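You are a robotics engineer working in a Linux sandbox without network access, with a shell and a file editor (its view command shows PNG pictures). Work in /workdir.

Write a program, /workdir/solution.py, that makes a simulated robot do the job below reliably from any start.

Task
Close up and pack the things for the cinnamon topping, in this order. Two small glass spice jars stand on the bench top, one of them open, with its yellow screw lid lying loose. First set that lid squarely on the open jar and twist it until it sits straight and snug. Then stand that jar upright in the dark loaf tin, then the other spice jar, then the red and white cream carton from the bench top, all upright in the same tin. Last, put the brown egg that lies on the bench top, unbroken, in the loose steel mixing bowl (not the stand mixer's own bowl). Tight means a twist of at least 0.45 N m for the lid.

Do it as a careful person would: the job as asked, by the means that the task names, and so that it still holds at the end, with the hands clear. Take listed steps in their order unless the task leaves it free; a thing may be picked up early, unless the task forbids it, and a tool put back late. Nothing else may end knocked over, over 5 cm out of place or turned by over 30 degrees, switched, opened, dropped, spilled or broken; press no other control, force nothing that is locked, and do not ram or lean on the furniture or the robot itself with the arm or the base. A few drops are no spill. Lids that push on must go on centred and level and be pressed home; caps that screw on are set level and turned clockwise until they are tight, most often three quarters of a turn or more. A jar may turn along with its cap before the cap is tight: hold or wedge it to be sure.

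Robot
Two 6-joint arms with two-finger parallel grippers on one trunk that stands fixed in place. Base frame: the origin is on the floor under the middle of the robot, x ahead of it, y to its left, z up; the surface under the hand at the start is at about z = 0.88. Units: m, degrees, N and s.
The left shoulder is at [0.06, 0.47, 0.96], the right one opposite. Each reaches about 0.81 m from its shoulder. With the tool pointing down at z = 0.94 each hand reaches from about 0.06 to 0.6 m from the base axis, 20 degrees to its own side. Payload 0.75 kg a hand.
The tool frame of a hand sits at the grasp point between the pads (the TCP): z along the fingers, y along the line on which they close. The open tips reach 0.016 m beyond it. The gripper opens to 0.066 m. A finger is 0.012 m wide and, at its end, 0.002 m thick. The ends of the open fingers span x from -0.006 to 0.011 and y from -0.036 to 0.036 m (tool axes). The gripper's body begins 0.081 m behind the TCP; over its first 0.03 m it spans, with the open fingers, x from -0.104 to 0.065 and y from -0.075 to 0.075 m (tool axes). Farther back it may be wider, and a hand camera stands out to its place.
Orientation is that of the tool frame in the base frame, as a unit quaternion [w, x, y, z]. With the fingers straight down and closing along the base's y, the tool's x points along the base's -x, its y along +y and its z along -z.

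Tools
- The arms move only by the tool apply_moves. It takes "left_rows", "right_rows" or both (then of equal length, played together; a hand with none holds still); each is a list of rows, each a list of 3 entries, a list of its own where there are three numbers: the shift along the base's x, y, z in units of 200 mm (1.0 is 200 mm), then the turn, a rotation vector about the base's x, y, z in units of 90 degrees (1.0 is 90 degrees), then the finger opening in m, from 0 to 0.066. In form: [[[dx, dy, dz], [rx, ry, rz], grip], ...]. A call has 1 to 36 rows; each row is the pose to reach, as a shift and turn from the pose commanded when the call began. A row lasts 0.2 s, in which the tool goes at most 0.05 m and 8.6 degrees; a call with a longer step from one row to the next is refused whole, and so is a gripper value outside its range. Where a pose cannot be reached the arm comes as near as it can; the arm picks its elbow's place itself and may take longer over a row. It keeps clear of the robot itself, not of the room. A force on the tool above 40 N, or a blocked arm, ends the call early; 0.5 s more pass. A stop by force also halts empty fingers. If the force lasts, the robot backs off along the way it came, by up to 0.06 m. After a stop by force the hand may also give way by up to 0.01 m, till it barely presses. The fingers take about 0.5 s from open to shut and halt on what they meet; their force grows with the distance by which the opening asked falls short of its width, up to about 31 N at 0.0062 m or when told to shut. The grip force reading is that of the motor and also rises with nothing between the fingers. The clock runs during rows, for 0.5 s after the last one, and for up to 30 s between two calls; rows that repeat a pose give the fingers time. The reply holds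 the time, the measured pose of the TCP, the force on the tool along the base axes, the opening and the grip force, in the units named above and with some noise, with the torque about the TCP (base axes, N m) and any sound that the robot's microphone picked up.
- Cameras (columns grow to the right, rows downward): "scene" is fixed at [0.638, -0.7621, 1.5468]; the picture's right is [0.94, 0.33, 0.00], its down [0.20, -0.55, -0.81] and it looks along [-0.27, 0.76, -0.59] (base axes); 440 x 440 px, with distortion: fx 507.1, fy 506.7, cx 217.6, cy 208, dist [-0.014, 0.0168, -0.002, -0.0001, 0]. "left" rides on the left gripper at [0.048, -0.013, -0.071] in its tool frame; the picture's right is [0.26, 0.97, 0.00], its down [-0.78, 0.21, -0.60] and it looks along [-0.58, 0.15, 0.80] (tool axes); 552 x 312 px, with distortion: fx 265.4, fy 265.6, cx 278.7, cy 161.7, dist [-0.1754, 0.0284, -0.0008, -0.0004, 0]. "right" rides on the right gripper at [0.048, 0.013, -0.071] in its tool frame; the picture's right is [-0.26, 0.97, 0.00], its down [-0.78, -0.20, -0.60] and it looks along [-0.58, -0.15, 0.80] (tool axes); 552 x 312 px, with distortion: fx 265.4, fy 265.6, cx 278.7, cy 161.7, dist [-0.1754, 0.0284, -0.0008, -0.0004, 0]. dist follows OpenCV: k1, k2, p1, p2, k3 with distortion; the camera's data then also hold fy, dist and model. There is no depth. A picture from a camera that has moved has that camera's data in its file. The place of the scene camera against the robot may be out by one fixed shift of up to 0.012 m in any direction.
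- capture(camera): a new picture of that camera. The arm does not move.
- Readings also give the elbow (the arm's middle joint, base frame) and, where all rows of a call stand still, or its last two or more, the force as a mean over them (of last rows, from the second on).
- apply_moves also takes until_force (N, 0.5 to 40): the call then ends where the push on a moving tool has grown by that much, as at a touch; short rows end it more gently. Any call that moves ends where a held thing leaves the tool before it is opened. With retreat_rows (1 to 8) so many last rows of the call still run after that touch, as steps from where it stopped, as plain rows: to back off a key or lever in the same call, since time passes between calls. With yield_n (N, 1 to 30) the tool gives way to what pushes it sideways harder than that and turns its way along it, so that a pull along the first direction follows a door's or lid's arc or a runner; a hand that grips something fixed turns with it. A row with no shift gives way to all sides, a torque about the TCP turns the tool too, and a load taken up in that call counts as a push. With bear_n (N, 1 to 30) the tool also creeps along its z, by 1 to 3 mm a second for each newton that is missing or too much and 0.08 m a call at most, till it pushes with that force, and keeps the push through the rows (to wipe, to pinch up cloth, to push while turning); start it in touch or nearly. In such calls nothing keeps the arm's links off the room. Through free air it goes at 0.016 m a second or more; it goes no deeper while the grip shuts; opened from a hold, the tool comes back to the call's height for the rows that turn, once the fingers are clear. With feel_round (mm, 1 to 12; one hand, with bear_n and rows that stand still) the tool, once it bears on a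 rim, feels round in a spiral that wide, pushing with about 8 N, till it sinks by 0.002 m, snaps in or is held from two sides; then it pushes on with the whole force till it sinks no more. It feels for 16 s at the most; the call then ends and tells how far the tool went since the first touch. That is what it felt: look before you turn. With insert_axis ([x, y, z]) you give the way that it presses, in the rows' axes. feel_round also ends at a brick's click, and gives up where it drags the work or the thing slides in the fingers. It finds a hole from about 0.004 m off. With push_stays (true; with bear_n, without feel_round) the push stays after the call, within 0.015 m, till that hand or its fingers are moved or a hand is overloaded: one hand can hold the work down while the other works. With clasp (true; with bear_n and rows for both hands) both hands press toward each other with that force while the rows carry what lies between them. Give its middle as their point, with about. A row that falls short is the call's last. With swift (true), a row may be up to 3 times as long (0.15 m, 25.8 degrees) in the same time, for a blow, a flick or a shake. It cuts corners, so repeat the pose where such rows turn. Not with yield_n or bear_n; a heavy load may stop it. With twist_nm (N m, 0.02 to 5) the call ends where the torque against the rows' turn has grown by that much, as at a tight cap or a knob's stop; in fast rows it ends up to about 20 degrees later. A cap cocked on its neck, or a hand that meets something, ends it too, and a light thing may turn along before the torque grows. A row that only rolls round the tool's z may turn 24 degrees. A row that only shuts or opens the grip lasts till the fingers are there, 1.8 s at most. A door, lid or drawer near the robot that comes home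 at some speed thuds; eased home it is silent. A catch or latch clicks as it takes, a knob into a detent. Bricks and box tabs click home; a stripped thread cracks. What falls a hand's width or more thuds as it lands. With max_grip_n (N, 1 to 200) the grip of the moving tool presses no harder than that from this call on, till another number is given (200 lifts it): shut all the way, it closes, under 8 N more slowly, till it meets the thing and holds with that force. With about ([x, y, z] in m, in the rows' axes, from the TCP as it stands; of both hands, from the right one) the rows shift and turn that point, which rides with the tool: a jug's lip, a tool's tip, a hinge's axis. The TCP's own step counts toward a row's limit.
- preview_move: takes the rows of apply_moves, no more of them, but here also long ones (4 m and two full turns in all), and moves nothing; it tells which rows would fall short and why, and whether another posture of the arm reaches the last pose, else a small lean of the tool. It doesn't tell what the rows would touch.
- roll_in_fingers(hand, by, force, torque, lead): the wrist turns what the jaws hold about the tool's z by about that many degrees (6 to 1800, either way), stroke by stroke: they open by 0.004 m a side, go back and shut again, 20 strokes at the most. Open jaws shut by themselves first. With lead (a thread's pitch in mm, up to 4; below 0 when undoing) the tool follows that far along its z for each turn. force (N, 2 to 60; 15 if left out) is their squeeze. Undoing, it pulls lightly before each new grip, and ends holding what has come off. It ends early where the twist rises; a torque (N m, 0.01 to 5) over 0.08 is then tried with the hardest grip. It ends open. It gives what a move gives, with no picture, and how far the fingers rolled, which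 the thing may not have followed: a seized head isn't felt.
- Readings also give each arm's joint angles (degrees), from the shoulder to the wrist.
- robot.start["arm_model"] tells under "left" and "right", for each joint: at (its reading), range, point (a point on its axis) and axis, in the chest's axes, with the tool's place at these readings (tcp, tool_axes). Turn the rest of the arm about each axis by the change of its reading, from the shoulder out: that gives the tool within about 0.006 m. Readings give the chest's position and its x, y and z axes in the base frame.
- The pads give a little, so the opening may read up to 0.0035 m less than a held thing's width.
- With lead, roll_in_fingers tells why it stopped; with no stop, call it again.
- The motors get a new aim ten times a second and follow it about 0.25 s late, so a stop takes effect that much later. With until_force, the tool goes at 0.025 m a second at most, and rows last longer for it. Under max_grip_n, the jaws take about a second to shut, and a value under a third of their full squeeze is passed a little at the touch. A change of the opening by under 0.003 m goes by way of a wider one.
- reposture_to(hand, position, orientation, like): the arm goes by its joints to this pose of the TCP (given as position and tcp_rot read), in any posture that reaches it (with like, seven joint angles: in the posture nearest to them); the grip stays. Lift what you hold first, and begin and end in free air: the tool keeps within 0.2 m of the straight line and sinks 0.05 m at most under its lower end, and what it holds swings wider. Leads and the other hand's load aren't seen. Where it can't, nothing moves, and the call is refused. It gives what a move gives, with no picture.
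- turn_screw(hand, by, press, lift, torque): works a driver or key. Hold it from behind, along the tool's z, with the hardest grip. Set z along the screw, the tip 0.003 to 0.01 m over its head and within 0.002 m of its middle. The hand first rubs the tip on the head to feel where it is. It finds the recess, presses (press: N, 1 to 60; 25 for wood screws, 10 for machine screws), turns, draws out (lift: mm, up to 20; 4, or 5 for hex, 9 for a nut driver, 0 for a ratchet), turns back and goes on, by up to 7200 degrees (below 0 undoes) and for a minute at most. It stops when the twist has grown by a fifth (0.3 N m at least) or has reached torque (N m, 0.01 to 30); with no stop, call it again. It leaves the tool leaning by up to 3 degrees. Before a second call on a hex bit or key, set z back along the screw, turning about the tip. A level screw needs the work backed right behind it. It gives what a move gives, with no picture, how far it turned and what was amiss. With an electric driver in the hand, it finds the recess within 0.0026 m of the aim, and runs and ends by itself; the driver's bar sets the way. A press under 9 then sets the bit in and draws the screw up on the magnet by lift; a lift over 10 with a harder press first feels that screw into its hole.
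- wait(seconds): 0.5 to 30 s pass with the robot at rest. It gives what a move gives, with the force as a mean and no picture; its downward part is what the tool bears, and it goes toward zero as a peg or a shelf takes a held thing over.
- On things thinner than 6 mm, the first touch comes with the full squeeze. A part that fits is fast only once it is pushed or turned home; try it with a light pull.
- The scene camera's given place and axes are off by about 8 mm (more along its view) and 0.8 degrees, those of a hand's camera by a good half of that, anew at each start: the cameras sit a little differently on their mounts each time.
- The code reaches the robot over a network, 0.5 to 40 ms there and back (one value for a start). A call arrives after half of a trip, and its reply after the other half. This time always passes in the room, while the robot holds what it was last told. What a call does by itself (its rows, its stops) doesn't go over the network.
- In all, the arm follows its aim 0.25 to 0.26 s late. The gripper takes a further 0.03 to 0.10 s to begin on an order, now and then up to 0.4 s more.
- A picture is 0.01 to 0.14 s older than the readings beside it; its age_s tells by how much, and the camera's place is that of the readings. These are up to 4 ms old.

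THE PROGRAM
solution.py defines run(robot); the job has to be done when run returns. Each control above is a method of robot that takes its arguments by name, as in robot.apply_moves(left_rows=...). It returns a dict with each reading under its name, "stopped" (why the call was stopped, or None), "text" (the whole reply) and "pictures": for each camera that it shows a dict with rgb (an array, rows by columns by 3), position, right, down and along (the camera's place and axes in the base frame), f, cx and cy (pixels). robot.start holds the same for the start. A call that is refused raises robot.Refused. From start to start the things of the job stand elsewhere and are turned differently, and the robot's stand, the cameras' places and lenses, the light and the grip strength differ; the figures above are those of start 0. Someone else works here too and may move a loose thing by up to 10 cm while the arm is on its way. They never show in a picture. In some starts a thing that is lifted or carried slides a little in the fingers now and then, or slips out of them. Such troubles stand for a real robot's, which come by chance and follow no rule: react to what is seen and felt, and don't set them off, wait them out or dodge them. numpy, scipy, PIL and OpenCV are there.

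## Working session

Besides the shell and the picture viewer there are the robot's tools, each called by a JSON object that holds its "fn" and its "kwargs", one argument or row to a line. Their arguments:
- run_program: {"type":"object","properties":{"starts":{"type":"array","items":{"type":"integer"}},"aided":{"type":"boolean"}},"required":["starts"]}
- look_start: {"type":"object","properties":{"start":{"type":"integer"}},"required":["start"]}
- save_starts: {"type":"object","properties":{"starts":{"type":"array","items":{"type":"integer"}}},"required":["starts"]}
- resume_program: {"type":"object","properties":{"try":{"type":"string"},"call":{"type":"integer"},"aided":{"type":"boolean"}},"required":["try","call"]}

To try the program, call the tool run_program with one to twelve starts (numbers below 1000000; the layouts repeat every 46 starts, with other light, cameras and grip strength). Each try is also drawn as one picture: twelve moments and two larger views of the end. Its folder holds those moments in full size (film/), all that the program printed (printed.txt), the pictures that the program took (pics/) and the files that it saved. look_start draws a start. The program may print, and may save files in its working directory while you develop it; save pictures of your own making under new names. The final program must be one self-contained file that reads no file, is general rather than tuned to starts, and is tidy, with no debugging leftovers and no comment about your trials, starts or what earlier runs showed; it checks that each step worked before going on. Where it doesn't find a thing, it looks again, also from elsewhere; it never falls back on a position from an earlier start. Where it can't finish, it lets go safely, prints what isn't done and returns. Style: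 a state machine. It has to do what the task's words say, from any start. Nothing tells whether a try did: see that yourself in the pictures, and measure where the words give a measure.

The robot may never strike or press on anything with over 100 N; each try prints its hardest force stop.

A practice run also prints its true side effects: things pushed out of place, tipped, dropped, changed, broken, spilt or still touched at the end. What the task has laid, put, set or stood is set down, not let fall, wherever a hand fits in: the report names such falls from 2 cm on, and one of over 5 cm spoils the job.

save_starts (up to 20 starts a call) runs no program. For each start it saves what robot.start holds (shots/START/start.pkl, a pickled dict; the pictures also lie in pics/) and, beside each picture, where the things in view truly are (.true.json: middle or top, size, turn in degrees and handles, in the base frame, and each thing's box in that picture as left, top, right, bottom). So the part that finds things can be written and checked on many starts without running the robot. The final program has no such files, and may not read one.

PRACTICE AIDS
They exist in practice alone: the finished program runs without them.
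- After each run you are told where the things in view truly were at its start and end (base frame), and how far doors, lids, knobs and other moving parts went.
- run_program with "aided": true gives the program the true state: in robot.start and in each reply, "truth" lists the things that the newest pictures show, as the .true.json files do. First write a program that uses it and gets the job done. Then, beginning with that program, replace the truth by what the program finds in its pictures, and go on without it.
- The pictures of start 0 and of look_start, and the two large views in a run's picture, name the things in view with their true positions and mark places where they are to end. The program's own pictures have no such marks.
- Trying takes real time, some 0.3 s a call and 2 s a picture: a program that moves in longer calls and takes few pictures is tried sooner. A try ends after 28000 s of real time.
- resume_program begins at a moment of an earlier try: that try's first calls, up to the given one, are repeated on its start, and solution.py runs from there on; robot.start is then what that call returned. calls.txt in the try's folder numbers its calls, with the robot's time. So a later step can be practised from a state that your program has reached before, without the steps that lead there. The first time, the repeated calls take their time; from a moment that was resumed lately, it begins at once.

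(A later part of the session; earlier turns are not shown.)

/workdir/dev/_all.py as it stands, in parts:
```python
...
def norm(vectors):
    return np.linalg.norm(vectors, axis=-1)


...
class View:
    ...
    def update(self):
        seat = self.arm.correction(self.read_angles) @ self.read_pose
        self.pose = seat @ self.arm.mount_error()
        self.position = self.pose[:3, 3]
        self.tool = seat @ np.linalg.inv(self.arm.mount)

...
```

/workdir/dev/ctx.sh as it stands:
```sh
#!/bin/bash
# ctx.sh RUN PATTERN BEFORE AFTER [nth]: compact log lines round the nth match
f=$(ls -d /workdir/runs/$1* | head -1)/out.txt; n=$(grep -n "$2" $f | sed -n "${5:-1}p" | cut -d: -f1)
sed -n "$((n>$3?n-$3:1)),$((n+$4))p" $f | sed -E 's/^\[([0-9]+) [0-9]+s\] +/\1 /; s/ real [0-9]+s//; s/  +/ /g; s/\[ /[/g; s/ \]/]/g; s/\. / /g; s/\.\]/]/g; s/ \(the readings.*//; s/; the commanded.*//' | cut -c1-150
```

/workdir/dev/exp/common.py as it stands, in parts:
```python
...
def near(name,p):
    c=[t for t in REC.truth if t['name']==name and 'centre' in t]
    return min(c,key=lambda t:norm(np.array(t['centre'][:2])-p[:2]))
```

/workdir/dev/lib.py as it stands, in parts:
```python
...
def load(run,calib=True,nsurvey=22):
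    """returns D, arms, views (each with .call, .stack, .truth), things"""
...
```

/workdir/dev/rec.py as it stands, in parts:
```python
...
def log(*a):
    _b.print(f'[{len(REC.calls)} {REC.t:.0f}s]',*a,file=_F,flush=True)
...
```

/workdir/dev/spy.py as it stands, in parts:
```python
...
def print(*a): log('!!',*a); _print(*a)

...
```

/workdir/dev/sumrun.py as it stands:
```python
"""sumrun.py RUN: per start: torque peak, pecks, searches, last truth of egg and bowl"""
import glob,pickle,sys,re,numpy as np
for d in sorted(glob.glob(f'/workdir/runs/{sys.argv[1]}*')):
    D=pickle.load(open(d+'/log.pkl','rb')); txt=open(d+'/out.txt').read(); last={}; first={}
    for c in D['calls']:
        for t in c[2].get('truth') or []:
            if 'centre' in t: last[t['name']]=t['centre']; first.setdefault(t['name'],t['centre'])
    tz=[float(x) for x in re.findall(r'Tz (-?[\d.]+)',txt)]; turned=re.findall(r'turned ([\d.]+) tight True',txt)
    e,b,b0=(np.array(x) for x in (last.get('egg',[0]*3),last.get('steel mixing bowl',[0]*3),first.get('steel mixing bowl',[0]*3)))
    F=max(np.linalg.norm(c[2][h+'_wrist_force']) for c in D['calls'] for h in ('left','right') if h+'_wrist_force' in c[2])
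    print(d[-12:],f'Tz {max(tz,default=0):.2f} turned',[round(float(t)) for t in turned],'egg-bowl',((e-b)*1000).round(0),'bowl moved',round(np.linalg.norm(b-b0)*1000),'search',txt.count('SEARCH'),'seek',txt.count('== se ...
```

View /workdir/m1.png

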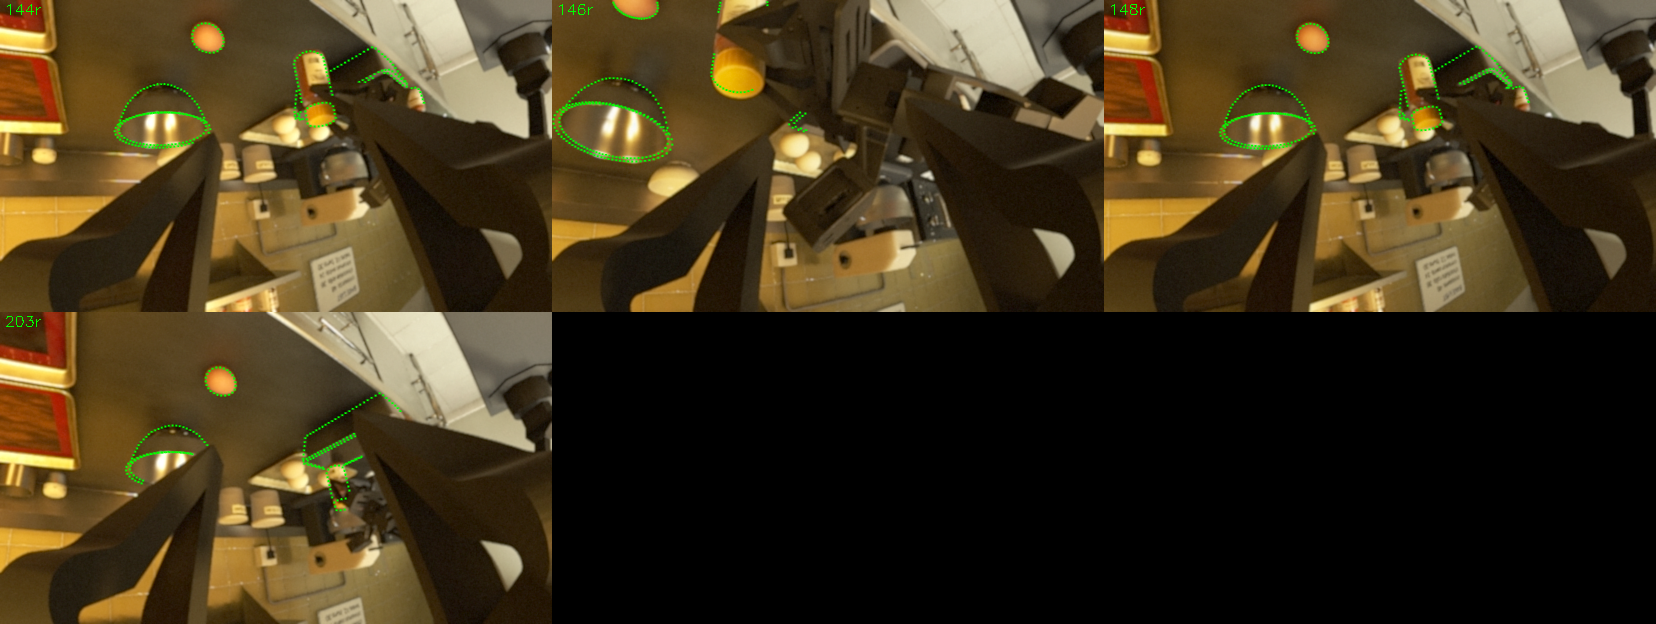

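{"fn": "run_program", "kwargs": {
  "starts": [32201,32203,32205,32208,32209,32211,32213,32214,32217,32220,32222,32224],
  "aided": true
}}

```text
start 32201: the program ran to its end; ended at 467 s after 262 calls; force stops 0; side effects: none; picture: runs/037_start32201/film.png
truly, at the start (base frame, m): spice jar middle [0.318, -0.239, 0.93], turned 40.0 degrees; spice jar middle [0.311, 0.03, 0.93], turned -108.0 degrees; single cream carton middle [0.437, 0.253, 0.946], turned -158.0 degrees; egg middle [0.355, -0.222, 0.9], turned 8.0 degrees; lid middle [0.31, -0.12, 0.889], turned -90.0 degrees; lid middle [0.311, 0.03, 0.974], turned -108.0 degrees; lid middle [0.437, 0.253, 1.011], turned -158.0 degrees; loaf tin middle [0.44, 0.0, 0.915], turned -90.0 degrees; stand mixer beater middle [0.7, 0.49, 1.011], turned to 0.0 degrees (shut 0.0, open 180.0); mixer bowl middle [0.7, 0.472, 0.996], turned -90.0 degrees; steel mixing bowl middle [0.673, -0.258, 0.927], turned 154.0 degrees; microwave power dial middle [0.646, 0.741, 1.074], turned to 180.0 degrees (shut 0.0, open 180.0)
truly, at the end (base frame, m): spice jar middle [0.442, -0.069, 0.934], turned 50.0 degrees; tin top [0.44, 0.0, 0.884], turned -90.0 degrees; spice jar middle [0.442, -0.006, 0.934], turned -109.0 degrees; single cream carton middle [0.44, 0.068, 0.95], turned -179.0 degrees; lid middle [0.44, 0.068, 1.015], turned -179.0 degrees; lid middle [0.442, -0.069, 0.979], turned 8.0 degrees
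truly, parts that move: stand mixer beater turns from 0 (shut) to 180 (open) degrees: 0 at the start, 0 to 0 on the way, 0 at the end; microwave power dial turns from 0 (shut) to 180 (open) degrees: 180 at the start, 180 to 180 on the way, 180 at the end; top steel cabinet drawer slides from 0 (shut) to 475 (open) mm: 0 at the start, 0 to 0 on the way, 0 at the end; second steel cabinet drawer slides from 0 (shut) to 475 (open) mm: 0 at the start, 0 to 0 on the way, 0 at the end; stand mixer head turns from 0 (shut) to 50 (open) degrees: -0 at the start, -0 to -0 on the way, -0 at the end
The job is done.

start 32203: the program ran to its end; ended at 433 s after 238 calls; force stops 0; side effects: none; picture: runs/037_start32203/film.png
truly, at the start (base frame, m): spice jar middle [0.462, -0.124, 0.93], turned -93.0 degrees; tin top [0.49, 0.05, 0.884], turned -90.0 degrees; spice jar middle [0.342, 0.222, 0.93], turned -71.0 degrees; single cream carton middle [0.444, 0.397, 0.946], turned 5.0 degrees; egg middle [0.366, -0.208, 0.9], turned -123.0 degrees; lid middle [0.342, 0.222, 0.974], turned -71.0 degrees; lid middle [0.36, -0.07, 0.889], turned -90.0 degrees; loaf tin middle [0.49, 0.05, 0.915], turned -90.0 degrees; lid middle [0.444, 0.397, 1.011], turned 5.0 degrees
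truly, at the end (base frame, m): spice jar middle [0.492, -0.018, 0.934], turned -97.0 degrees; spice jar middle [0.492, 0.043, 0.934], turned -86.0 degrees; single cream carton middle [0.492, 0.115, 0.95], turned 0.0 degrees; egg middle [0.653, -0.242, 0.904], turned 90.0 degrees; lid middle [0.492, 0.115, 1.015], turned 0.0 degrees; lid middle [0.492, 0.043, 0.978], turned -86.0 degrees
truly, parts that move: top steel cabinet drawer slides from 0 (shut) to 475 (open) mm: 0 at the start, 0 to 0 on the way, 0 at the end; second steel cabinet drawer slides from 0 (shut) to 475 (open) mm: 0 at the start, 0 to 0 on the way, 0 at the end; stand mixer beater turns from 0 (shut) to 180 (open) degrees: 0 at the start, 0 to 0 on the way, 0 at the end; microwave power dial turns from 0 (shut) to 180 (open) degrees: 180 at the start, 180 to 180 on the way, 180 at the end; stand mixer head turns from 0 (shut) to 50 (open) degrees: -0 at the start, -0 to -0 on the way, -0 at the end; right bench fridge door turns from 0 (shut) to 105 (open) degrees: 0 at the start, 0 to 0 on the way, 0 at the end
The job is done.

start 32205: the program ran to its end; ended at 471 s after 264 calls; force stops 0; side effects: none; picture: runs/037_start32205/film.png
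truly, at the start (base frame, m): spice jar middle [0.34, -0.264, 0.93], turned -75.0 degrees; tin top [0.44, 0.0, 0.884], turned -90.0 degrees; spice jar middle [0.296, 0.14, 0.93], turned 69.0 degrees; single cream carton middle [0.331, 0.23, 0.946], turned 89.0 degrees; egg middle [0.457, -0.401, 0.899], turned 137.0 degrees; lid middle [0.331, 0.23, 1.011], turned 89.0 degrees; lid middle [0.31, -0.12, 0.889], turned -90.0 degrees; lid middle [0.296, 0.14, 0.974], turned 69.0 degrees; loaf tin middle [0.44, 0.0, 0.915], turned -90.0 degrees; stand mixer beater middle [0.7, 0.49, 1.011], turned to 0.0 degrees (shut 0.0, open 180.0); mixer bowl middle [0.7, 0.472, 0.996], turned -90.0 degrees; microwave power dial middle [0.646, 0.741, 1.074], turned to 180.0 degrees (shut 0.0, open 180.0)
truly, at the end (base frame, m): spice jar middle [0.444, -0.068, 0.934], turned -63.0 degrees; tin top [0.44, 0.0, 0.884], turned -90.0 degrees; spice jar middle [0.443, -0.002, 0.934], turned 20.0 degrees; single cream carton middle [0.442, 0.065, 0.95], turned 90.0 degrees; egg middle [0.68, -0.186, 0.903], turned -89.0 degrees; bowl top [0.692, -0.171, 0.884], turned -81.0 degrees; lid middle [0.442, 0.065, 1.015], turned 90.0 degrees; lid middle [0.444, -0.068, 0.979], turned -7.0 degrees
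truly, parts that move: stand mixer beater turns from 0 (shut) to 180 (open) degrees: 0 at the start, 0 to 0 on the way, 0 at the end; microwave power dial turns from 0 (shut) to 180 (open) degrees: 180 at the start, 180 to 180 on the way, 180 at the end; top steel cabinet drawer slides from 0 (shut) to 475 (open) mm: 0 at the start, 0 to 0 on the way, 0 at the end; second steel cabinet drawer slides from 0 (shut) to 475 (open) mm: 0 at the start, 0 to 0 on the way, 0 at the end
The job is done.

start 32208: the program ran to its end; ended at 476 s after 270 calls; force stops 0; side effects: none; picture: runs/037_start32208/film.png
truly, at the start (base frame, m): spice jar middle [0.364, -0.133, 0.93], turned -29.0 degrees; tin top [0.44, 0.05, 0.884], turned -90.0 degrees; spice jar middle [0.325, 0.092, 0.93], turned -156.0 degrees; single cream carton middle [0.397, 0.313, 0.946], turned -8.0 degrees; egg middle [0.449, -0.224, 0.899], turned 16.0 degrees; lid middle [0.325, 0.092, 0.974], turned -156.0 degrees; lid middle [0.31, -0.07, 0.889], turned -90.0 degrees; lid middle [0.397, 0.313, 1.011], turned -8.0 degrees; loaf tin middle [0.44, 0.05, 0.915], turned -90.0 degrees; raw bun middle [0.616, 0.13, 0.902]
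truly, at the end (base frame, m): spice jar middle [0.44, -0.021, 0.934], turned -45.0 degrees; tin top [0.44, 0.05, 0.884], turned -90.0 degrees; spice jar middle [0.443, 0.041, 0.934], turned 160.0 degrees; single cream carton middle [0.444, 0.115, 0.95], turned 1.0 degrees; egg middle [0.667, -0.145, 0.903], turned 131.0 degrees; lid middle [0.444, 0.115, 1.015], turned 1.0 degrees; lid middle [0.443, 0.041, 0.978], turned 160.0 degrees; lid middle [0.44, -0.021, 0.979], turned -6.0 degrees; raw bun middle [0.62, 0.315, 0.905]; baking tray middle [0.384, -0.703, 0.893], turned -82.0 degrees
truly, parts that move: top steel cabinet drawer slides from 0 (shut) to 475 (open) mm: 0 at the start, 0 to 0 on the way, 0 at the end; second steel cabinet drawer slides from 0 (shut) to 475 (open) mm: 0 at the start, 0 to 0 on the way, 0 at the end; stand mixer beater turns from 0 (shut) to 180 (open) degrees: 0 at the start, 0 to 0 on the way, 0 at the end; stand mixer head turns from 0 (shut) to 50 (open) degrees: -0 at the start, -0 to -0 on the way, -0 at the end
The job is done.

start 32209: the program ran to its end; ended at 434 s after 237 calls; force stops 0; side effects: none; picture: runs/037_start32209/film.png
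truly, at the start (base frame, m): spice jar middle [0.404, -0.215, 0.93], turned 160.0 degrees; tin top [0.402, 0.075, 0.884], turned 90.0 degrees; spice jar middle [0.274, 0.148, 0.93], turned 7.0 degrees; single cream carton middle [0.401, 0.292, 0.946], turned 158.0 degrees; egg middle [0.325, -0.308, 0.899], turned 4.0 degrees; bowl top [0.628, -0.247, 0.884], turned 0.0 degrees; lid middle [0.401, 0.292, 1.011], turned 158.0 degrees; lid middle [0.31, -0.12, 0.889], turned -90.0 degrees; lid middle [0.274, 0.148, 0.974], turned 7.0 degrees; loaf tin middle [0.402, 0.075, 0.915], turned 90.0 degrees; stand mixer beater middle [0.7, 0.49, 1.011], turned to 0.0 degrees (shut 0.0, open 180.0); mixer bowl middle [0.7, 0.472, 0.996], turned -90.0 degrees; microwave power dial middle [0.646, 0.741, 1.074], turned to 180.0 degrees (shut 0.0, open 180.0)
truly, at the end (base frame, m): spice jar middle [0.403, 0.006, 0.934], turned -179.0 degrees; tin top [0.402, 0.075, 0.884], turned 90.0 degrees; spice jar middle [0.402, 0.067, 0.934], turned -9.0 degrees; single cream carton middle [0.402, 0.142, 0.95], turned 90.0 degrees; egg middle [0.627, -0.257, 0.904], turned 95.0 degrees; bowl top [0.629, -0.244, 0.884], turned 1.0 degrees; lid middle [0.402, 0.142, 1.015], turned 90.0 degrees; lid middle [0.402, 0.067, 0.978], turned -9.0 degrees; loaf tin middle [0.402, 0.075, 0.915], turned 90.0 degrees; lid middle [0.403, 0.006, 0.979], turned 18.0 degrees
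truly, parts that move: stand mixer beater turns from 0 (shut) to 180 (open) degrees: 0 at the start, 0 to 0 on the way, 0 at the end; microwave power dial turns from 0 (shut) to 180 (open) degrees: 180 at the start, 180 to 180 on the way, 180 at the end; top steel cabinet drawer slides from 0 (shut) to 475 (open) mm: 0 at the start, 0 to 0 on the way, 0 at the end; second steel cabinet drawer slides from 0 (shut) to 475 (open) mm: 0 at the start, 0 to 0 on the way, 0 at the end; stand mixer head turns from 0 (shut) to 50 (open) degrees: -0 at the start, -0 to -0 on the way, -0 at the end
The job is done.

start 32211: the program ran to its end; ended at 406 s after 218 calls; force stops 0; side effects: none; picture: runs/037_start32211/film.png
truly, at the start (base frame, m): spice jar middle [0.339, -0.194, 0.93], turned 11.0 degrees; tin top [0.49, 0.0, 0.884], turned -90.0 degrees; spice jar middle [0.424, 0.258, 0.93], turned -79.0 degrees; single cream carton middle [0.416, 0.35, 0.946], turned -171.0 degrees; egg middle [0.503, -0.359, 0.899], turned -170.0 degrees; lid middle [0.36, -0.12, 0.889], turned -90.0 degrees; lid middle [0.424, 0.258, 0.974], turned -79.0 degrees; loaf tin middle [0.49, 0.0, 0.915], turned -90.0 degrees; steel mixing bowl middle [0.644, -0.265, 0.927], turned 159.0 degrees
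truly, at the end (base frame, m): spice jar middle [0.492, -0.059, 0.934], turned -11.0 degrees; spice jar middle [0.491, 0.015, 0.934], turned -145.0 degrees; single cream carton middle [0.492, 0.068, 0.95], turned -179.0 degrees; egg middle [0.642, -0.264, 0.903], turned -108.0 degrees; lid middle [0.492, 0.068, 1.015], turned -179.0 degrees; lid middle [0.492, -0.059, 0.979], turned 49.0 degrees
truly, parts that move: top steel cabinet drawer slides from 0 (shut) to 475 (open) mm: 0 at the start, 0 to 0 on the way, 0 at the end; second steel cabinet drawer slides from 0 (shut) to 475 (open) mm: 0 at the start, 0 to 0 on the way, 0 at the end; stand mixer beater turns from 0 (shut) to 180 (open) degrees: 0 at the start, 0 to 0 on the way, 0 at the end; right bench fridge door turns from 0 (shut) to 105 (open) degrees: 0 at the start, 0 to 0 on the way, 0 at the end; microwave timer dial turns from 0 (shut) to 300 (open) degrees: 0 at the start, 0 to 0 on the way, 0 at the end; microwave power dial turns from 0 (shut) to 180 (open) degrees: 180 at the start, 180 to 180 on the way, 180 at the end
The job is done.

start 32213: the program ran to its end; ended at 475 s after 265 calls; force stops 0; side effects: none; picture: runs/037_start32213/film.png
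truly, at the start (base frame, m): spice jar middle [0.418, -0.174, 0.93], turned -18.0 degrees; tin top [0.49, 0.05, 0.884], turned -90.0 degrees; spice jar middle [0.322, 0.113, 0.93], turned -179.0 degrees; single cream carton middle [0.507, 0.297, 0.946], turned -126.0 degrees; egg middle [0.487, -0.36, 0.9], turned 76.0 degrees; bowl top [0.711, -0.164, 0.884], turned -2.0 degrees; lid middle [0.36, -0.07, 0.889], turned -90.0 degrees; lid middle [0.507, 0.297, 1.011], turned -126.0 degrees; lid middle [0.322, 0.113, 0.974], turned -179.0 degrees; loaf tin middle [0.49, 0.05, 0.915], turned -90.0 degrees
truly, at the end (base frame, m): spice jar middle [0.491, -0.011, 0.934], turned -18.0 degrees; tin top [0.49, 0.05, 0.884], turned -90.0 degrees; spice jar middle [0.492, 0.041, 0.934], turned 166.0 degrees; single cream carton middle [0.491, 0.115, 0.95], turned 180.0 degrees; egg middle [0.71, -0.171, 0.904], turned 95.0 degrees; bowl top [0.711, -0.164, 0.884], turned -2.0 degrees; lid middle [0.491, 0.115, 1.015], turned 180.0 degrees; lid middle [0.492, 0.041, 0.978], turned 166.0 degrees
truly, parts that move: top steel cabinet drawer slides from 0 (shut) to 475 (open) mm: 0 at the start, 0 to 0 on the way, 0 at the end; second steel cabinet drawer slides from 0 (shut) to 475 (open) mm: 0 at the start, 0 to 0 on the way, 0 at the end; stand mixer beater turns from 0 (shut) to 180 (open) degrees: 0 at the start, 0 to 0 on the way, 0 at the end; stand mixer head turns from 0 (shut) to 50 (open) degrees: -0 at the start, -0 to -0 on the way, -0 at the end
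The job is done.

start 32214: the program ran to its end; ended at 436 s after 243 calls; force stops 0; side effects: none; picture: runs/037_start32214/film.png
truly, at the start (base frame, m): spice jar middle [0.356, -0.304, 0.93], turned -99.0 degrees; spice jar middle [0.275, 0.259, 0.93], turned -25.0 degrees; single cream carton middle [0.468, 0.27, 0.946], turned 162.0 degrees; egg middle [0.478, -0.38, 0.899], turned 118.0 degrees; bowl top [0.602, -0.268, 0.884], turned -25.0 degrees; lid middle [0.275, 0.259, 0.974], turned -25.0 degrees; lid middle [0.31, -0.12, 0.889], turned -90.0 degrees; steel mixing bowl middle [0.602, -0.268, 0.927], turned -25.0 degrees; loaf tin middle [0.44, 0.0, 0.915], turned -90.0 degrees; stand mixer beater middle [0.7, 0.49, 1.011], turned to 0.0 degrees (shut 0.0, open 180.0); mixer bowl middle [0.7, 0.472, 0.996], turned -90.0 degrees; microwave power dial middle [0.646, 0.741, 1.074], turned to 180.0 degrees (shut 0.0, open 180.0)
truly, at the end (base frame, m): spice jar middle [0.443, -0.068, 0.934], turned -90.0 degrees; tin top [0.44, 0.0, 0.884], turned -90.0 degrees; spice jar middle [0.441, -0.006, 0.934], turned -43.0 degrees; single cream carton middle [0.44, 0.068, 0.95], turned 90.0 degrees; egg middle [0.61, -0.264, 0.903], turned -76.0 degrees; lid middle [0.44, 0.068, 1.015], turned 90.0 degrees; lid middle [0.443, -0.068, 0.979], turned 6.0 degrees; steel mixing bowl middle [0.602, -0.268, 0.927], turned -25.0 degrees; lid middle [0.441, -0.006, 0.978], turned -43.0 degrees
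truly, parts that move: stand mixer beater turns from 0 (shut) to 180 (open) degrees: 0 at the start, 0 to 0 on the way, 0 at the end; microwave power dial turns from 0 (shut) to 180 (open) degrees: 180 at the start, 180 to 180 on the way, 180 at the end; top steel cabinet drawer slides from 0 (shut) to 475 (open) mm: 0 at the start, 0 to 0 on the way, 0 at the end; second steel cabinet drawer slides from 0 (shut) to 475 (open) mm: 0 at the start, 0 to 0 on the way, 0 at the end; right bench fridge door turns from 0 (shut) to 105 (open) degrees: 0 at the start, 0 to 0 on the way, 0 at the end; stand mixer head turns from 0 (shut) to 50 (open) degrees: -0 at the start, -0 to -0 on the way, -0 at the end
The job is done.

start 32217: the program ran to its end; ended at 473 s after 270 calls; force stops 0; side effects: none; picture: runs/037_start32217/film.png
truly, at the start (base frame, m): spice jar middle [0.451, -0.253, 0.93], turned -50.0 degrees; spice jar middle [0.421, 0.11, 0.93], turned -3.0 degrees; single cream carton middle [0.491, 0.331, 0.946], turned -154.0 degrees; egg middle [0.579, -0.311, 0.899], turned 172.0 degrees; lid middle [0.491, 0.331, 1.011], turned -154.0 degrees; lid middle [0.41, -0.07, 0.889], turned -90.0 degrees; lid middle [0.421, 0.11, 0.974], turned -3.0 degrees; loaf tin middle [0.54, 0.05, 0.915], turned -90.0 degrees
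truly, at the end (base frame, m): spice jar middle [0.542, -0.02, 0.934], turned -61.0 degrees; spice jar middle [0.54, 0.044, 0.934], turned -26.0 degrees; single cream carton middle [0.543, 0.108, 0.95], turned -163.0 degrees; lid middle [0.543, 0.108, 1.015], turned -163.0 degrees
truly, parts that move: top steel cabinet drawer slides from 0 (shut) to 475 (open) mm: 0 at the start, 0 to 0 on the way, 0 at the end; second steel cabinet drawer slides from 0 (shut) to 475 (open) mm: 0 at the start, 0 to 0 on the way, 0 at the end; stand mixer beater turns from 0 (shut) to 180 (open) degrees: 0 at the start, 0 to 0 on the way, 0 at the end
The job is done.

start 32220: the program ran to its end; ended at 469 s after 259 calls; force stops 0; side effects: none; picture: runs/037_start32220/film.png
truly, at the start (base frame, m): spice jar middle [0.313, -0.238, 0.93], turned 137.0 degrees; tin top [0.44, 0.05, 0.884], turned -90.0 degrees; spice jar middle [0.313, 0.291, 0.93], turned -90.0 degrees; single cream carton middle [0.428, 0.304, 0.946], turned -151.0 degrees; egg middle [0.43, -0.311, 0.899], turned 22.0 degrees; lid middle [0.313, 0.291, 0.974], turned -90.0 degrees; lid middle [0.428, 0.304, 1.011], turned -151.0 degrees; lid middle [0.31, -0.07, 0.889], turned -90.0 degrees; loaf tin middle [0.44, 0.05, 0.915], turned -90.0 degrees; stand mixer beater middle [0.7, 0.54, 1.011], turned to 0.0 degrees (shut 0.0, open 180.0); mixer bowl middle [0.7, 0.522, 0.996], turned -90.0 degrees; raw bun middle [0.62, 0.315, 0.905]
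truly, at the end (base frame, m): spice jar middle [0.442, -0.021, 0.934], turned 141.0 degrees; tin top [0.44, 0.05, 0.884], turned -90.0 degrees; spice jar middle [0.441, 0.041, 0.934], turned -120.0 degrees; single cream carton middle [0.44, 0.117, 0.95], turned 179.0 degrees; egg middle [0.651, -0.139, 0.904], turned -33.0 degrees; lid middle [0.44, 0.117, 1.015], turned 179.0 degrees; lid middle [0.441, 0.041, 0.978], turned -120.0 degrees; lid middle [0.442, -0.021, 0.979], turned 1.0 degrees; baking tray middle [0.384, -0.703, 0.893], turned -82.0 degrees; stiff baking liner middle [0.384, -0.703, 0.882], turned -82.0 degrees
truly, parts that move: stand mixer beater turns from 0 (shut) to 180 (open) degrees: 0 at the start, 0 to 0 on the way, 0 at the end; top steel cabinet drawer slides from 0 (shut) to 475 (open) mm: 0 at the start, 0 to 0 on the way, 0 at the end; second steel cabinet drawer slides from 0 (shut) to 475 (open) mm: 0 at the start, 0 to 0 on the way, 0 at the end; right bench fridge door turns from 0 (shut) to 105 (open) degrees: 0 at the start, 0 to 0 on the way, 0 at the end; stand mixer head turns from 0 (shut) to 50 (open) degrees: -0 at the start, -0 to -0 on the way, -0 at the end
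The job is done.

start 32222: the program ran to its end; ended at 403 s after 218 calls; force stops 0; side effects: none; picture: runs/037_start32222/film.png
truly, at the start (base frame, m): spice jar middle [0.336, -0.136, 0.93], turned -113.0 degrees; tin top [0.49, 0.05, 0.884], turned -90.0 degrees; spice jar middle [0.373, 0.314, 0.93], turned 95.0 degrees; single cream carton middle [0.497, 0.236, 0.946], turned -78.0 degrees; egg middle [0.454, -0.359, 0.899], turned -40.0 degrees; lid middle [0.36, -0.07, 0.889], turned -90.0 degrees; lid middle [0.497, 0.236, 1.011], turned -78.0 degrees; lid middle [0.373, 0.314, 0.974], turned 95.0 degrees; loaf tin middle [0.49, 0.05, 0.915], turned -90.0 degrees
truly, at the end (base frame, m): spice jar middle [0.495, -0.017, 0.934], turned -155.0 degrees; tin top [0.49, 0.049, 0.884], turned -90.0 degrees; spice jar middle [0.49, 0.043, 0.934], turned 49.0 degrees; single cream carton middle [0.491, 0.115, 0.95], turned -91.0 degrees; egg middle [0.648, -0.253, 0.903], turned 159.0 degrees; lid middle [0.491, 0.115, 1.015], turned -91.0 degrees; lid middle [0.49, 0.043, 0.978], turned 49.0 degrees
truly, parts that move: top steel cabinet drawer slides from 0 (shut) to 475 (open) mm: 0 at the start, 0 to 0 on the way, 0 at the end; second steel cabinet drawer slides from 0 (shut) to 475 (open) mm: 0 at the start, 0 to 0 on the way, 0 at the end; right bench fridge door turns from 0 (shut) to 105 (open) degrees: 0 at the start, 0 to 0 on the way, 0 at the end; stand mixer beater turns from 0 (shut) to 180 (open) degrees: 0 at the start, 0 to 0 on the way, 0 at the end; stand mixer head turns from 0 (shut) to 50 (open) degrees: -0 at the start, -0 to -0 on the way, -0 at the end; dry goods cupboard door turns from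 0 (shut) to 108 (open) degrees: 0 at the start, 0 to 0 on the way, 0 at the end
The job is done.

start 32224: the program ran to its end; ended at 482 s after 275 calls; force stops 0; side effects: none; picture: runs/037_start32224/film.png
truly, at the start (base frame, m): spice jar middle [0.345, -0.228, 0.93], turned -38.0 degrees; spice jar middle [0.28, 0.081, 0.93], turned 126.0 degrees; single cream carton middle [0.381, 0.256, 0.946], turned -167.0 degrees; egg middle [0.438, -0.415, 0.899], turned -97.0 degrees; lid middle [0.381, 0.256, 1.011], turned -167.0 degrees; lid middle [0.31, -0.12, 0.889], turned -90.0 degrees; lid middle [0.28, 0.081, 0.974], turned 126.0 degrees; loaf tin middle [0.44, 0.0, 0.915], turned -90.0 degrees; stand mixer beater middle [0.7, 0.49, 1.011], turned to 0.0 degrees (shut 0.0, open 180.0); steel mixing bowl middle [0.653, -0.241, 0.927], turned 103.0 degrees; mixer bowl middle [0.7, 0.472, 0.996], turned -90.0 degrees; microwave power dial middle [0.646, 0.741, 1.074], turned to 180.0 degrees (shut 0.0, open 180.0)
truly, at the end (base frame, m): spice jar middle [0.443, -0.07, 0.934], turned -50.0 degrees; tin top [0.44, 0.0, 0.884], turned -90.0 degrees; spice jar middle [0.441, -0.007, 0.934], turned 126.0 degrees; single cream carton middle [0.442, 0.065, 0.95], turned -179.0 degrees; egg middle [0.64, -0.25, 0.903], turned -65.0 degrees; lid middle [0.442, 0.065, 1.015], turned -179.0 degrees; lid middle [0.443, -0.07, 0.979], turned -1.0 degrees
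truly, parts that move: stand mixer beater turns from 0 (shut) to 180 (open) degrees: 0 at the start, 0 to 0 on the way, 0 at the end; microwave power dial turns from 0 (shut) to 180 (open) degrees: 180 at the start, 180 to 180 on the way, 180 at the end; top steel cabinet drawer slides from 0 (shut) to 475 (open) mm: 0 at the start, 0 to 0 on the way, 0 at the end; second steel cabinet drawer slides from 0 (shut) to 475 (open) mm: 0 at the start, 0 to 0 on the way, 0 at the end; dry goods cupboard door turns from 0 (shut) to 108 (open) degrees: 0 at the start, 0 to 0 on the way, 0 at the end
Setback in carry: the open jar is not where it was
The job is done.
```

```bash
cd /workdir; python3 dev/sumrun.py 037 2>&1 | tail -14; dev/ctx.sh 037_start32224 "not where it was" 22 12; grep -h "start" runs/037_start32224/printed.txt | head; ls runs/037_start32224; cat runs/037_start32224/*.txt | grep -i -E "hardest|force stop" | head
```

```text
7_start32201 Tz 0.69 turned [257] egg-bowl [-12.  -1. -23.] bowl moved 26 search 0 seek 0 picks oloJcbe F 32
7_start32203 Tz 0.69 turned [258] egg-bowl [  3. -14. -23.] bowl moved 1 search 1 seek 0 picks oloJce F 32
7_start32205 Tz 0.74 turned [257] egg-bowl [-12. -15. -24.] bowl moved 6 search 0 seek 0 picks oloJcbeb F 36
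7_start32208 Tz 0.71 turned [257] egg-bowl [  0.  -5. -24.] bowl moved 1 search 0 seek 0 picks oloJcbeb F 31
7_start32209 Tz 0.69 turned [265] egg-bowl [ -2. -13. -23.] bowl moved 3 search 0 seek 0 picks oloJce F 33
7_start32211 Tz 0.69 turned [259] egg-bowl [ -2.   1. -24.] bowl moved 0 search 0 seek 0 picks loJce F 35
7_start32213 Tz 0.69 turned [257] egg-bowl [ -1.  -7. -23.] bowl moved 0 search 0 seek 0 picks oloJcbeb F 35
7_start32214 Tz 0.71 turned [259] egg-bowl [  8.   4. -24.] bowl moved 0 search 0 seek 0 picks oloJce F 30
7_start32217 Tz 0.71 turned [256] egg-bowl [ -6.  -8. -24.] bowl moved 1 search 0 seek 0 picks oloJcbeb F 32
7_start32220 Tz 0.73 turned [258] egg-bowl [-12.  -1. -23.] bowl moved 2 search 0 seek 0 picks oloJcbeb F 34
7_start32222 Tz 0.69 turned [266] egg-bowl [  1.  -1. -24.] bowl moved 0 search 0 seek 0 picks loJce F 31
7_start32224 Tz 0.69 turned [265] egg-bowl [-11. -10. -24.] bowl moved 2 search 1 seek 0 picks olloJce F 36
74 l [0.27 0.3795 1.1707] err [0 -0.4 0.7] 0.4 F [-8 2 -8] w 0.0659 
75 r [0.3122 -0.1186 0.9669] err [1.2 1.5 2.2] 0.5 F [3 2 7] w 0.0598 
76 sight lid [76] d [-0.6 -0.6 -0.1] [0.3104 -0.1207 0.8826] tilt0 s0.66 
77 r [0.3101 -0.1211 0.9644] err [-0.3 -0.5 -0.2] 0.3 F [12 16 2] w 0.0598 
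78 r [0.3102 -0.121 0.9174] err [-0.2 -0.3 0.8] 0.2 F [2 2 7] w 0.0598 
79 r [0.3097 -0.1207 0.9034] err [-0.6 0 -1.2] 0.4 F [-2 -2 3] w 0.0598 
80 grip r 0.0 w 0.0374 33.6 [0.3098 -0.1213 0.9027] 
82 r [0.3115 -0.1196 1.0249] err [0.5 0.5 -0.2] 0.5 F [-0 -2 -10] w 0.0374 
82 == carry lid
83 truth lid [0.312, -0.118, 1.012] -90.0 1
83 load lid [83] w 0.0374 slid(tool) [0.6 0.4 -1.3] [-0 -1.1 0] [0.3114 -0.1192 1.0061] tilt1 s0.66 print - sank -1
84 stays open jar False [83, 84] 0.20 mark 0.26
84 SEARCH open jar
85 l [0.4082 0.2478 1.1762] err [0.1 0.1 0.2] 0.3 F [-12 4 -8] w 0.0659 
87 l [0.2278 0.1527 1.163] err [-1 0.7 0.1] 0.4 F [6 -7 5] w 0.0659 
88 truth lid [0.312, -0.118, 1.015] -91.0 1
89 l [0.1928 0.0256 1.1505] err [0.8 -0.6 -0.9] 0.1 F [-4 21 -14] w 0.0659 
91 l [0.2704 0.3796 1.1699] err [0.4 -0.4 -0.2] 0.4 F [9 0 9] w 0.0659 
92 truth lid [0.311, -0.118, 1.018] -91.0 1
92 track open jar [86, 88, 90] d [0 0 0] 0.69 wide [1 0 -0] 0.67
92 stays open jar True [86, 88, 90] 0.69 mark 0.94
92 sight open jar [86, 88, 90] d [0.2 0.6 0.9] [0.3011 -0.024 0.8835] tilt0 s0.68 
92 !! Setback in carry: the open jar is not where it was
92 == recover lid
92 == carry lid
93 load lid [93] w 0.0374 slid(tool) [-0.2 0.2 0.2] [0 -0.3 -0] [0.3111 -0.1178 1.0117] tilt2 s0.66 print - sank 0
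95 r [0.3057 -0.1495 1.0314] err [0.2 0.9 0.7] 0.6 F [10 14 2] w 0.0374 
96 truth lid [0.306, -0.148, 1.019] -91.0 1
96 load lid [96] w 0.0374 slid(tool) [-0.1 -0.4 -0] [-0 -0.7 -0] [0.3056 -0.1489 1.0124] tilt1 s0.67 print - sank -0
98 r [0.306 -0.1804 1.0317] err [0.7 -0.1 0.3] 0.3 F [12 16 6] w 0.0374 
99 truth lid [0.306, -0.179, 1.019] -91.0 2
99 load lid [99] w 0.0374 slid(tool) [-0.3 0.3 -0.1] [-0 2.1 -0] [0.3056 -0.18 1.0129] tilt2 s0.67 print - sank -0
100 == set_down lid
101 r [0.3044 -0.1808 1.032] err [-0.7 0.1 0.3] 0.5 F [12 15 6] w 0.0374 
102 r [0.305 -0.1816 0.9311] err [-0.2 -0.7 -0.4] 0.3 F [-0 1 7] w 0.0374 
calls.txt
film
film.png
log.pkl
out.txt
pics
printed.txt
solution.py
```

```bash
cd /workdir; cat dev/sumrun.py; cat dev/notes.py | head -50; sed -n 1,60p dev/rec.py
```

```text
"""sumrun.py RUN: per start: torque peak, pecks, searches, last truth of egg and bowl"""
import glob,pickle,sys,re,numpy as np
for d in sorted(glob.glob(f'/workdir/runs/{sys.argv[1]}*')):
    D=pickle.load(open(d+'/log.pkl','rb')); txt=open(d+'/out.txt').read(); last={}; first={}
    for c in D['calls']:
        for t in c[2].get('truth') or []:
            if 'centre' in t: last[t['name']]=t['centre']; first.setdefault(t['name'],t['centre'])
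    tz=[float(x) for x in re.findall(r'Tz (-?[\d.]+)',txt)]; turned=re.findall(r'turned ([\d.]+) tight True',txt)
    e,b,b0=(np.array(x) for x in (last.get('egg',[0]*3),last.get('steel mixing bowl',[0]*3),first.get('steel mixing bowl',[0]*3)))
    F=max(np.linalg.norm(c[2][h+'_wrist_force']) for c in D['calls'] for h in ('left','right') if h+'_wrist_force' in c[2])
    print(d[-12:],f'Tz {max(tz,default=0):.2f} turned',[round(float(t)) for t in turned],'egg-bowl',((e-b)*1000).round(0),'bowl moved',round(np.linalg.norm(b-b0)*1000),'search',txt.count('SEARCH'),'seek',txt.count('== seek'),'picks',''.join(x[0] if x[:2]!='ot' else 'J' for x in re.findall(r'== pick (.*?) real',txt)),f'F {F:.0f}')
"""notes.py RUN [filter ...]: crops of the fits in a run. filter: name or call or lo-hi or 'low'"""
from lib import *
import _all
def open_run(run):
    run=glob.glob(f'/workdir/runs/{run}*')[0].split('/')[-1] if not os.path.exists(f'/workdir/runs/{run}') else run
    D,arms,V=load(run,calib=False)
    if D['notes']:
        for h,e in D['notes'][-1]['errors'].items(): arms[h].errors=e
        for v in V: v.update(); v.fingers=v.finger_mask(4)
    return D,arms,{v.call:v for v in V}
def things_of(n): return {k:Thing(getattr(_all,s),p.copy(),sc) for k,(s,p,sc) in n['things'].items()}
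if __name__=='__main__':
    D,arms,V=open_run(sys.argv[1]); ims=[]; fl=sys.argv[2:]
    names=[f for f in fl if not f[0].isdigit() and f!='low']; rng=[tuple(map(int,(f+'-'+f).split('-')[:2])) for f in fl if f[0].isdigit()]
    for n in D['notes']:
        if names and n['name'].replace(' ','') not in names: continue
        if rng and not any(lo<=n['call']<=hi for lo,hi in rng): continue
        if 'low' in fl and n['score']>.45: continue
        T=things_of(n); th=Thing(getattr(_all,n['shape']),n['pose']); oth=[t for k,t in T.items() if k!=n['name']]
        vs=sorted([V[c] for c in n['views'] if V[c].may_show(th)],key=lambda v:norm(v.position-th.middle()))[:3]
        for v in vs: ims.append(label(crop(v,th,oth,230,1.5),f"{n['call']}/{v.call}{v.arm.name[0]} {n['kind'][0]} {n['name']} {n['score']:.2f}"))
    print(len(ims)); cv2.imwrite('/workdir/m1.png',mont(ims[:35],7))
class Lazy(dict):
    def __init__(s,run):
        run=run if os.path.exists(f'/workdir/runs/{run}') else glob.glob(f'/workdir/runs/{run}*')[0].split('/')[-1]
        s.D=D=pickle.load(open(f'/workdir/runs/{run}/log.pkl','rb')); s.arms={h:Arm(h,D['start']) for h in HANDS}; rd=dict(D['start']); s.R=[]
        for n,kw,r,st in D['calls']:
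            if n!='capture' and 'time' in r: rd={**rd,**r}
            s.R.append(rd)
        for h,e in D['notes'][-1]['errors'].items(): s.arms[h].errors=e
    def __missing__(s,c):
        n,kw,r,st=s.D['calls'][c-1]; h=kw['camera']; p=dict(r['pictures'][h]); p['rgb']=cv2.imdecode(p['rgb'],1); rd=s.R[c-1]
        v=View(p,s.arms[h],np.radians(rd[h+'_joint angles'])[Arm.JOINTS],rd[h+'_width']); v.call=c; v.truth=r.get('truth')
        o='left' if h=='right' else 'right'; tool=s.arms[o].correction(np.radians(rd[o+'_joint angles'])[Arm.JOINTS])@read_tool(rd,o)
        v.other_hand=[carried(tool,sp) for sp in (finger_spheres(rd[o+'_width']),BODY_SPHERES)]
        if len(s)>40: s.clear()
        s[c]=v; return v


# ======== development recorder (not part of the final program) ========
import pickle as _pickle, builtins as _b, traceback as _tb, sys as _sys
class _Rec:
    def __init__(s,robot):
        s._r=robot; s.start=robot.start; s.Refused=robot.Refused; s.calls=[]; s.truth=robot.start.get('truth'); s.t=0; s.notes=[]; s.saves={}
    def __getattr__(s,n):
        f=getattr(s._r,n)
        def g(**kw):
            r=f(**kw); s.truth=r.get('truth',s.truth); s.t=r.get('time',s.t)
            fr=_sys._getframe(1); st=[]
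            while fr and len(st)<7: st.append(fr.f_code.co_name); fr=fr.f_back
            c=dict(r); c['pictures']={k:{**p,'rgb':cv2.imencode('.png',np.asarray(p['rgb']))[1]} for k,p in r.get('pictures',{}).items()}
            s.calls.append((n,kw,c,st)); return r
        return g
_run=run; _F=None; REC=None
def log(*a):
    _b.print(f'[{len(REC.calls)} {REC.t:.0f}s]',*a,file=_F,flush=True)
def run(robot):
    global _F,REC
    np.set_printoptions(precision=4,suppress=True,linewidth=200)
    REC=_Rec(robot); _F=open('out.txt','w')
    try: _run(REC)
    except Exception:
        log(_tb.format_exc()); raise
    finally:
        _F.close(); _pickle.dump(dict(start=dict(REC.start),calls=REC.calls,notes=REC.notes,saves=REC.saves),open('log.pkl','wb'))
```

```bash
cd /workdir; cat > dev/t70.py <<'E'
"""moves of things that happened while no hand was near them"""
import glob,pickle,sys,numpy as np
n=0
for d in sorted(glob.glob('/workdir/runs/03[2-9]*')):
    try: D=pickle.load(open(d+'/log.pkl','rb'))
    except Exception: continue
    if not D['start'].get('truth'): continue
    n+=1; seen={}; rd=dict(D['start']); near=[]
    for i,c in enumerate([(0,0,D['start'],0)]+D['calls']):
        rd.update(c[2]); near.append([np.array(rd[h+'_position']) for h in ('left','right')])
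        for t in c[2].get('truth') or []:
            if 'centre' not in t or t['name'] in('lid','spice jar','raw bun','raw dough twist'): 
                if i<55 and 'centre' in t and t['name'] in('lid','spice jar'):
                    L=seen.setdefault('L'+t['name'],[]); p=np.array(t['centre'])
                    if not L or min(np.linalg.norm(p-o) for o in L)>.005:
                        L.append(p)
                        if len(L)>(3 if t['name']=='lid' else 2) and i<48: print(d[-14:],'early',t['name'],p,i)
                continue
            k=t['name']+str(t.get('size')); p=np.array(t['centre'])
            if k in seen and np.linalg.norm(p-seen[k][0])>.012:
                dm=min(np.linalg.norm(h-q) for hs in near[seen[k][1]:] for h in hs for q in (p,seen[k][0]))
                if dm>.13 and dm<9: print(d[-14:],t['name'],seen[k],p,i,round(dm,2))
            seen[k]=(p,i)
print(n)
E
python3 dev/t70.py | cut -c1-170 | tail -20
```

```text
037_start32224 baking tray (array([ 0.384, -0.753,  0.893]), 253) [ 0.716 -0.71   0.893] 253 0.35
037_start32224 baking tray (array([ 0.716, -0.71 ,  0.893]), 253) [ 0.384 -0.753  0.893] 254 0.35
037_start32224 baking tray (array([ 0.384, -0.753,  0.893]), 254) [ 0.716 -0.71   0.893] 254 0.35
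037_start32224 baking tray (array([ 0.716, -0.71 ,  0.893]), 254) [ 0.384 -0.753  0.893] 255 0.35
037_start32224 baking tray (array([ 0.384, -0.753,  0.893]), 255) [ 0.716 -0.71   0.893] 255 0.35
037_start32224 baking tray (array([ 0.716, -0.71 ,  0.893]), 255) [ 0.384 -0.753  0.893] 256 0.34
037_start32224 baking tray (array([ 0.384, -0.753,  0.893]), 256) [ 0.716 -0.71   0.893] 256 0.34
037_start32224 baking tray (array([ 0.716, -0.71 ,  0.893]), 256) [ 0.384 -0.753  0.893] 257 0.34
037_start32224 baking tray (array([ 0.384, -0.753,  0.893]), 257) [ 0.716 -0.71   0.893] 257 0.34
037_start32224 baking tray (array([ 0.716, -0.71 ,  0.893]), 257) [ 0.384 -0.753  0.893] 258 0.34
037_start32224 baking tray (array([ 0.384, -0.753,  0.893]), 258) [ 0.716 -0.71   0.893] 258 0.34
037_start32224 baking tray (array([ 0.716, -0.71 ,  0.893]), 258) [ 0.384 -0.753  0.893] 259 0.34
037_start32224 baking tray (array([ 0.384, -0.753,  0.893]), 259) [ 0.716 -0.71   0.893] 259 0.34
037_start32224 baking tray (array([ 0.716, -0.71 ,  0.893]), 259) [ 0.384 -0.753  0.893] 260 0.34
037_start32224 baking tray (array([ 0.384, -0.753,  0.893]), 260) [ 0.716 -0.71   0.893] 260 0.34
037_start32224 baking tray (array([ 0.716, -0.71 ,  0.893]), 260) [ 0.384 -0.753  0.893] 261 0.34
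037_start32224 baking tray (array([ 0.384, -0.753,  0.893]), 261) [ 0.716 -0.71   0.893] 261 0.34
037_start32224 baking tray (array([ 0.716, -0.71 ,  0.893]), 261) [ 0.384 -0.753  0.893] 262 0.34
037_start32224 baking tray (array([ 0.384, -0.753,  0.893]), 262) [ 0.716 -0.71   0.893] 262 0.34
58
```

```bash
cd /workdir; python3 dev/t70.py | grep -E "early|egg|carton|loaf tin|mixing bowl" | cut -c1-170 | tail -20
```

```text
034_start23018 egg (array([ 0.548, -0.168,  0.9  ]), 186) [ 0.5   -0.274  0.901] 187 0.28
034_start23018 loaf tin (array([0.49 , 0.   , 0.915]), 186) [ 0.536 -0.082  0.915] 187 0.14
034_start23018 egg (array([ 0.504, -0.282,  0.901]), 189) [ 0.502 -0.266  0.9  ] 190 0.36
034_start23018 loaf tin (array([ 0.537, -0.084,  0.915]), 205) [ 0.574 -0.141  0.915] 206 0.14
034_start23018 steel mixing bowl (array([ 0.705, -0.197,  0.927]), 205) [ 0.722 -0.213  0.927] 206 0.26
```

```bash
cd /workdir; dev/ctx.sh 034_start23018 "^\[187 " 14 8
```

```text
177 == choose other jar
177 == pick carton
177 plan left cost 8.9 lean 45 h 0.078 q [14 0 121 51 66 -111] goal [0.4946 0.0637 0.888]
178 l [0.3522 0.3227 1.033] err [-1.7 0.7 0.3] 0.3 F [0 0 5] w 0.066 
179 sight carton [179] d [1.2 -0 -0.5] [0.3419 0.2524 0.8835] tilt0 s0.47 
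180 l [0.3551 0.3224 1.031] err [0.1 0.4 -1.1] 0.4 F [-13 3 -2] w 0.066 
181 l [0.3443 0.2607 0.9711] err [0.8 -0.1 1.2] 0.3 F [2 1 7] w 0.066 
182 l [0.342 0.2526 0.9616] err [0.1 0.1 0.2] 0.3 F [2 1 8] w 0.066 
183 grip l 0.0 w 0.0551 33.5 [0.3417 0.2522 0.9615] 
184 l [0.3402 0.2518 1.0479] err [-0.5 -0.7 -4] 0.7 F [-0 -2 -13] w 0.0546 
184 == carry carton
185 truth single cream carton [0.335, 0.254, 1.0] 79.0 1
185 truth lid [0.337, 0.254, 1.064] 79.0 1
185 load carton [185] w 0.0546 slid(tool) [-0.5 0.2 1.6] [-0 1.7 -0] [0.3392 0.2528 0.9692] tilt2 s0.48 sank 1
187 l [0.4941 0.068 1.0447] err [-0.4 2.6 -3.2] 0.8 F [-22 16 -9] w 0.0546 
188 truth spice jar [0.524, -0.148, 0.934] 66.0 0
188 truth spice jar [0.538, -0.083, 0.934] -55.0 0
188 truth single cream carton [0.491, 0.071, 0.996] 90.0 1
188 truth egg [0.5, -0.274, 0.901] -91.0 94
188 truth lid [0.491, 0.07, 1.061] 90.0 1
188 truth lid [0.538, -0.083, 0.978] -55.0 0
188 truth loaf tin [0.536, -0.082, 0.915] -104.0 0
188 truth lid [0.524, -0.148, 0.979] -2.0 0
```

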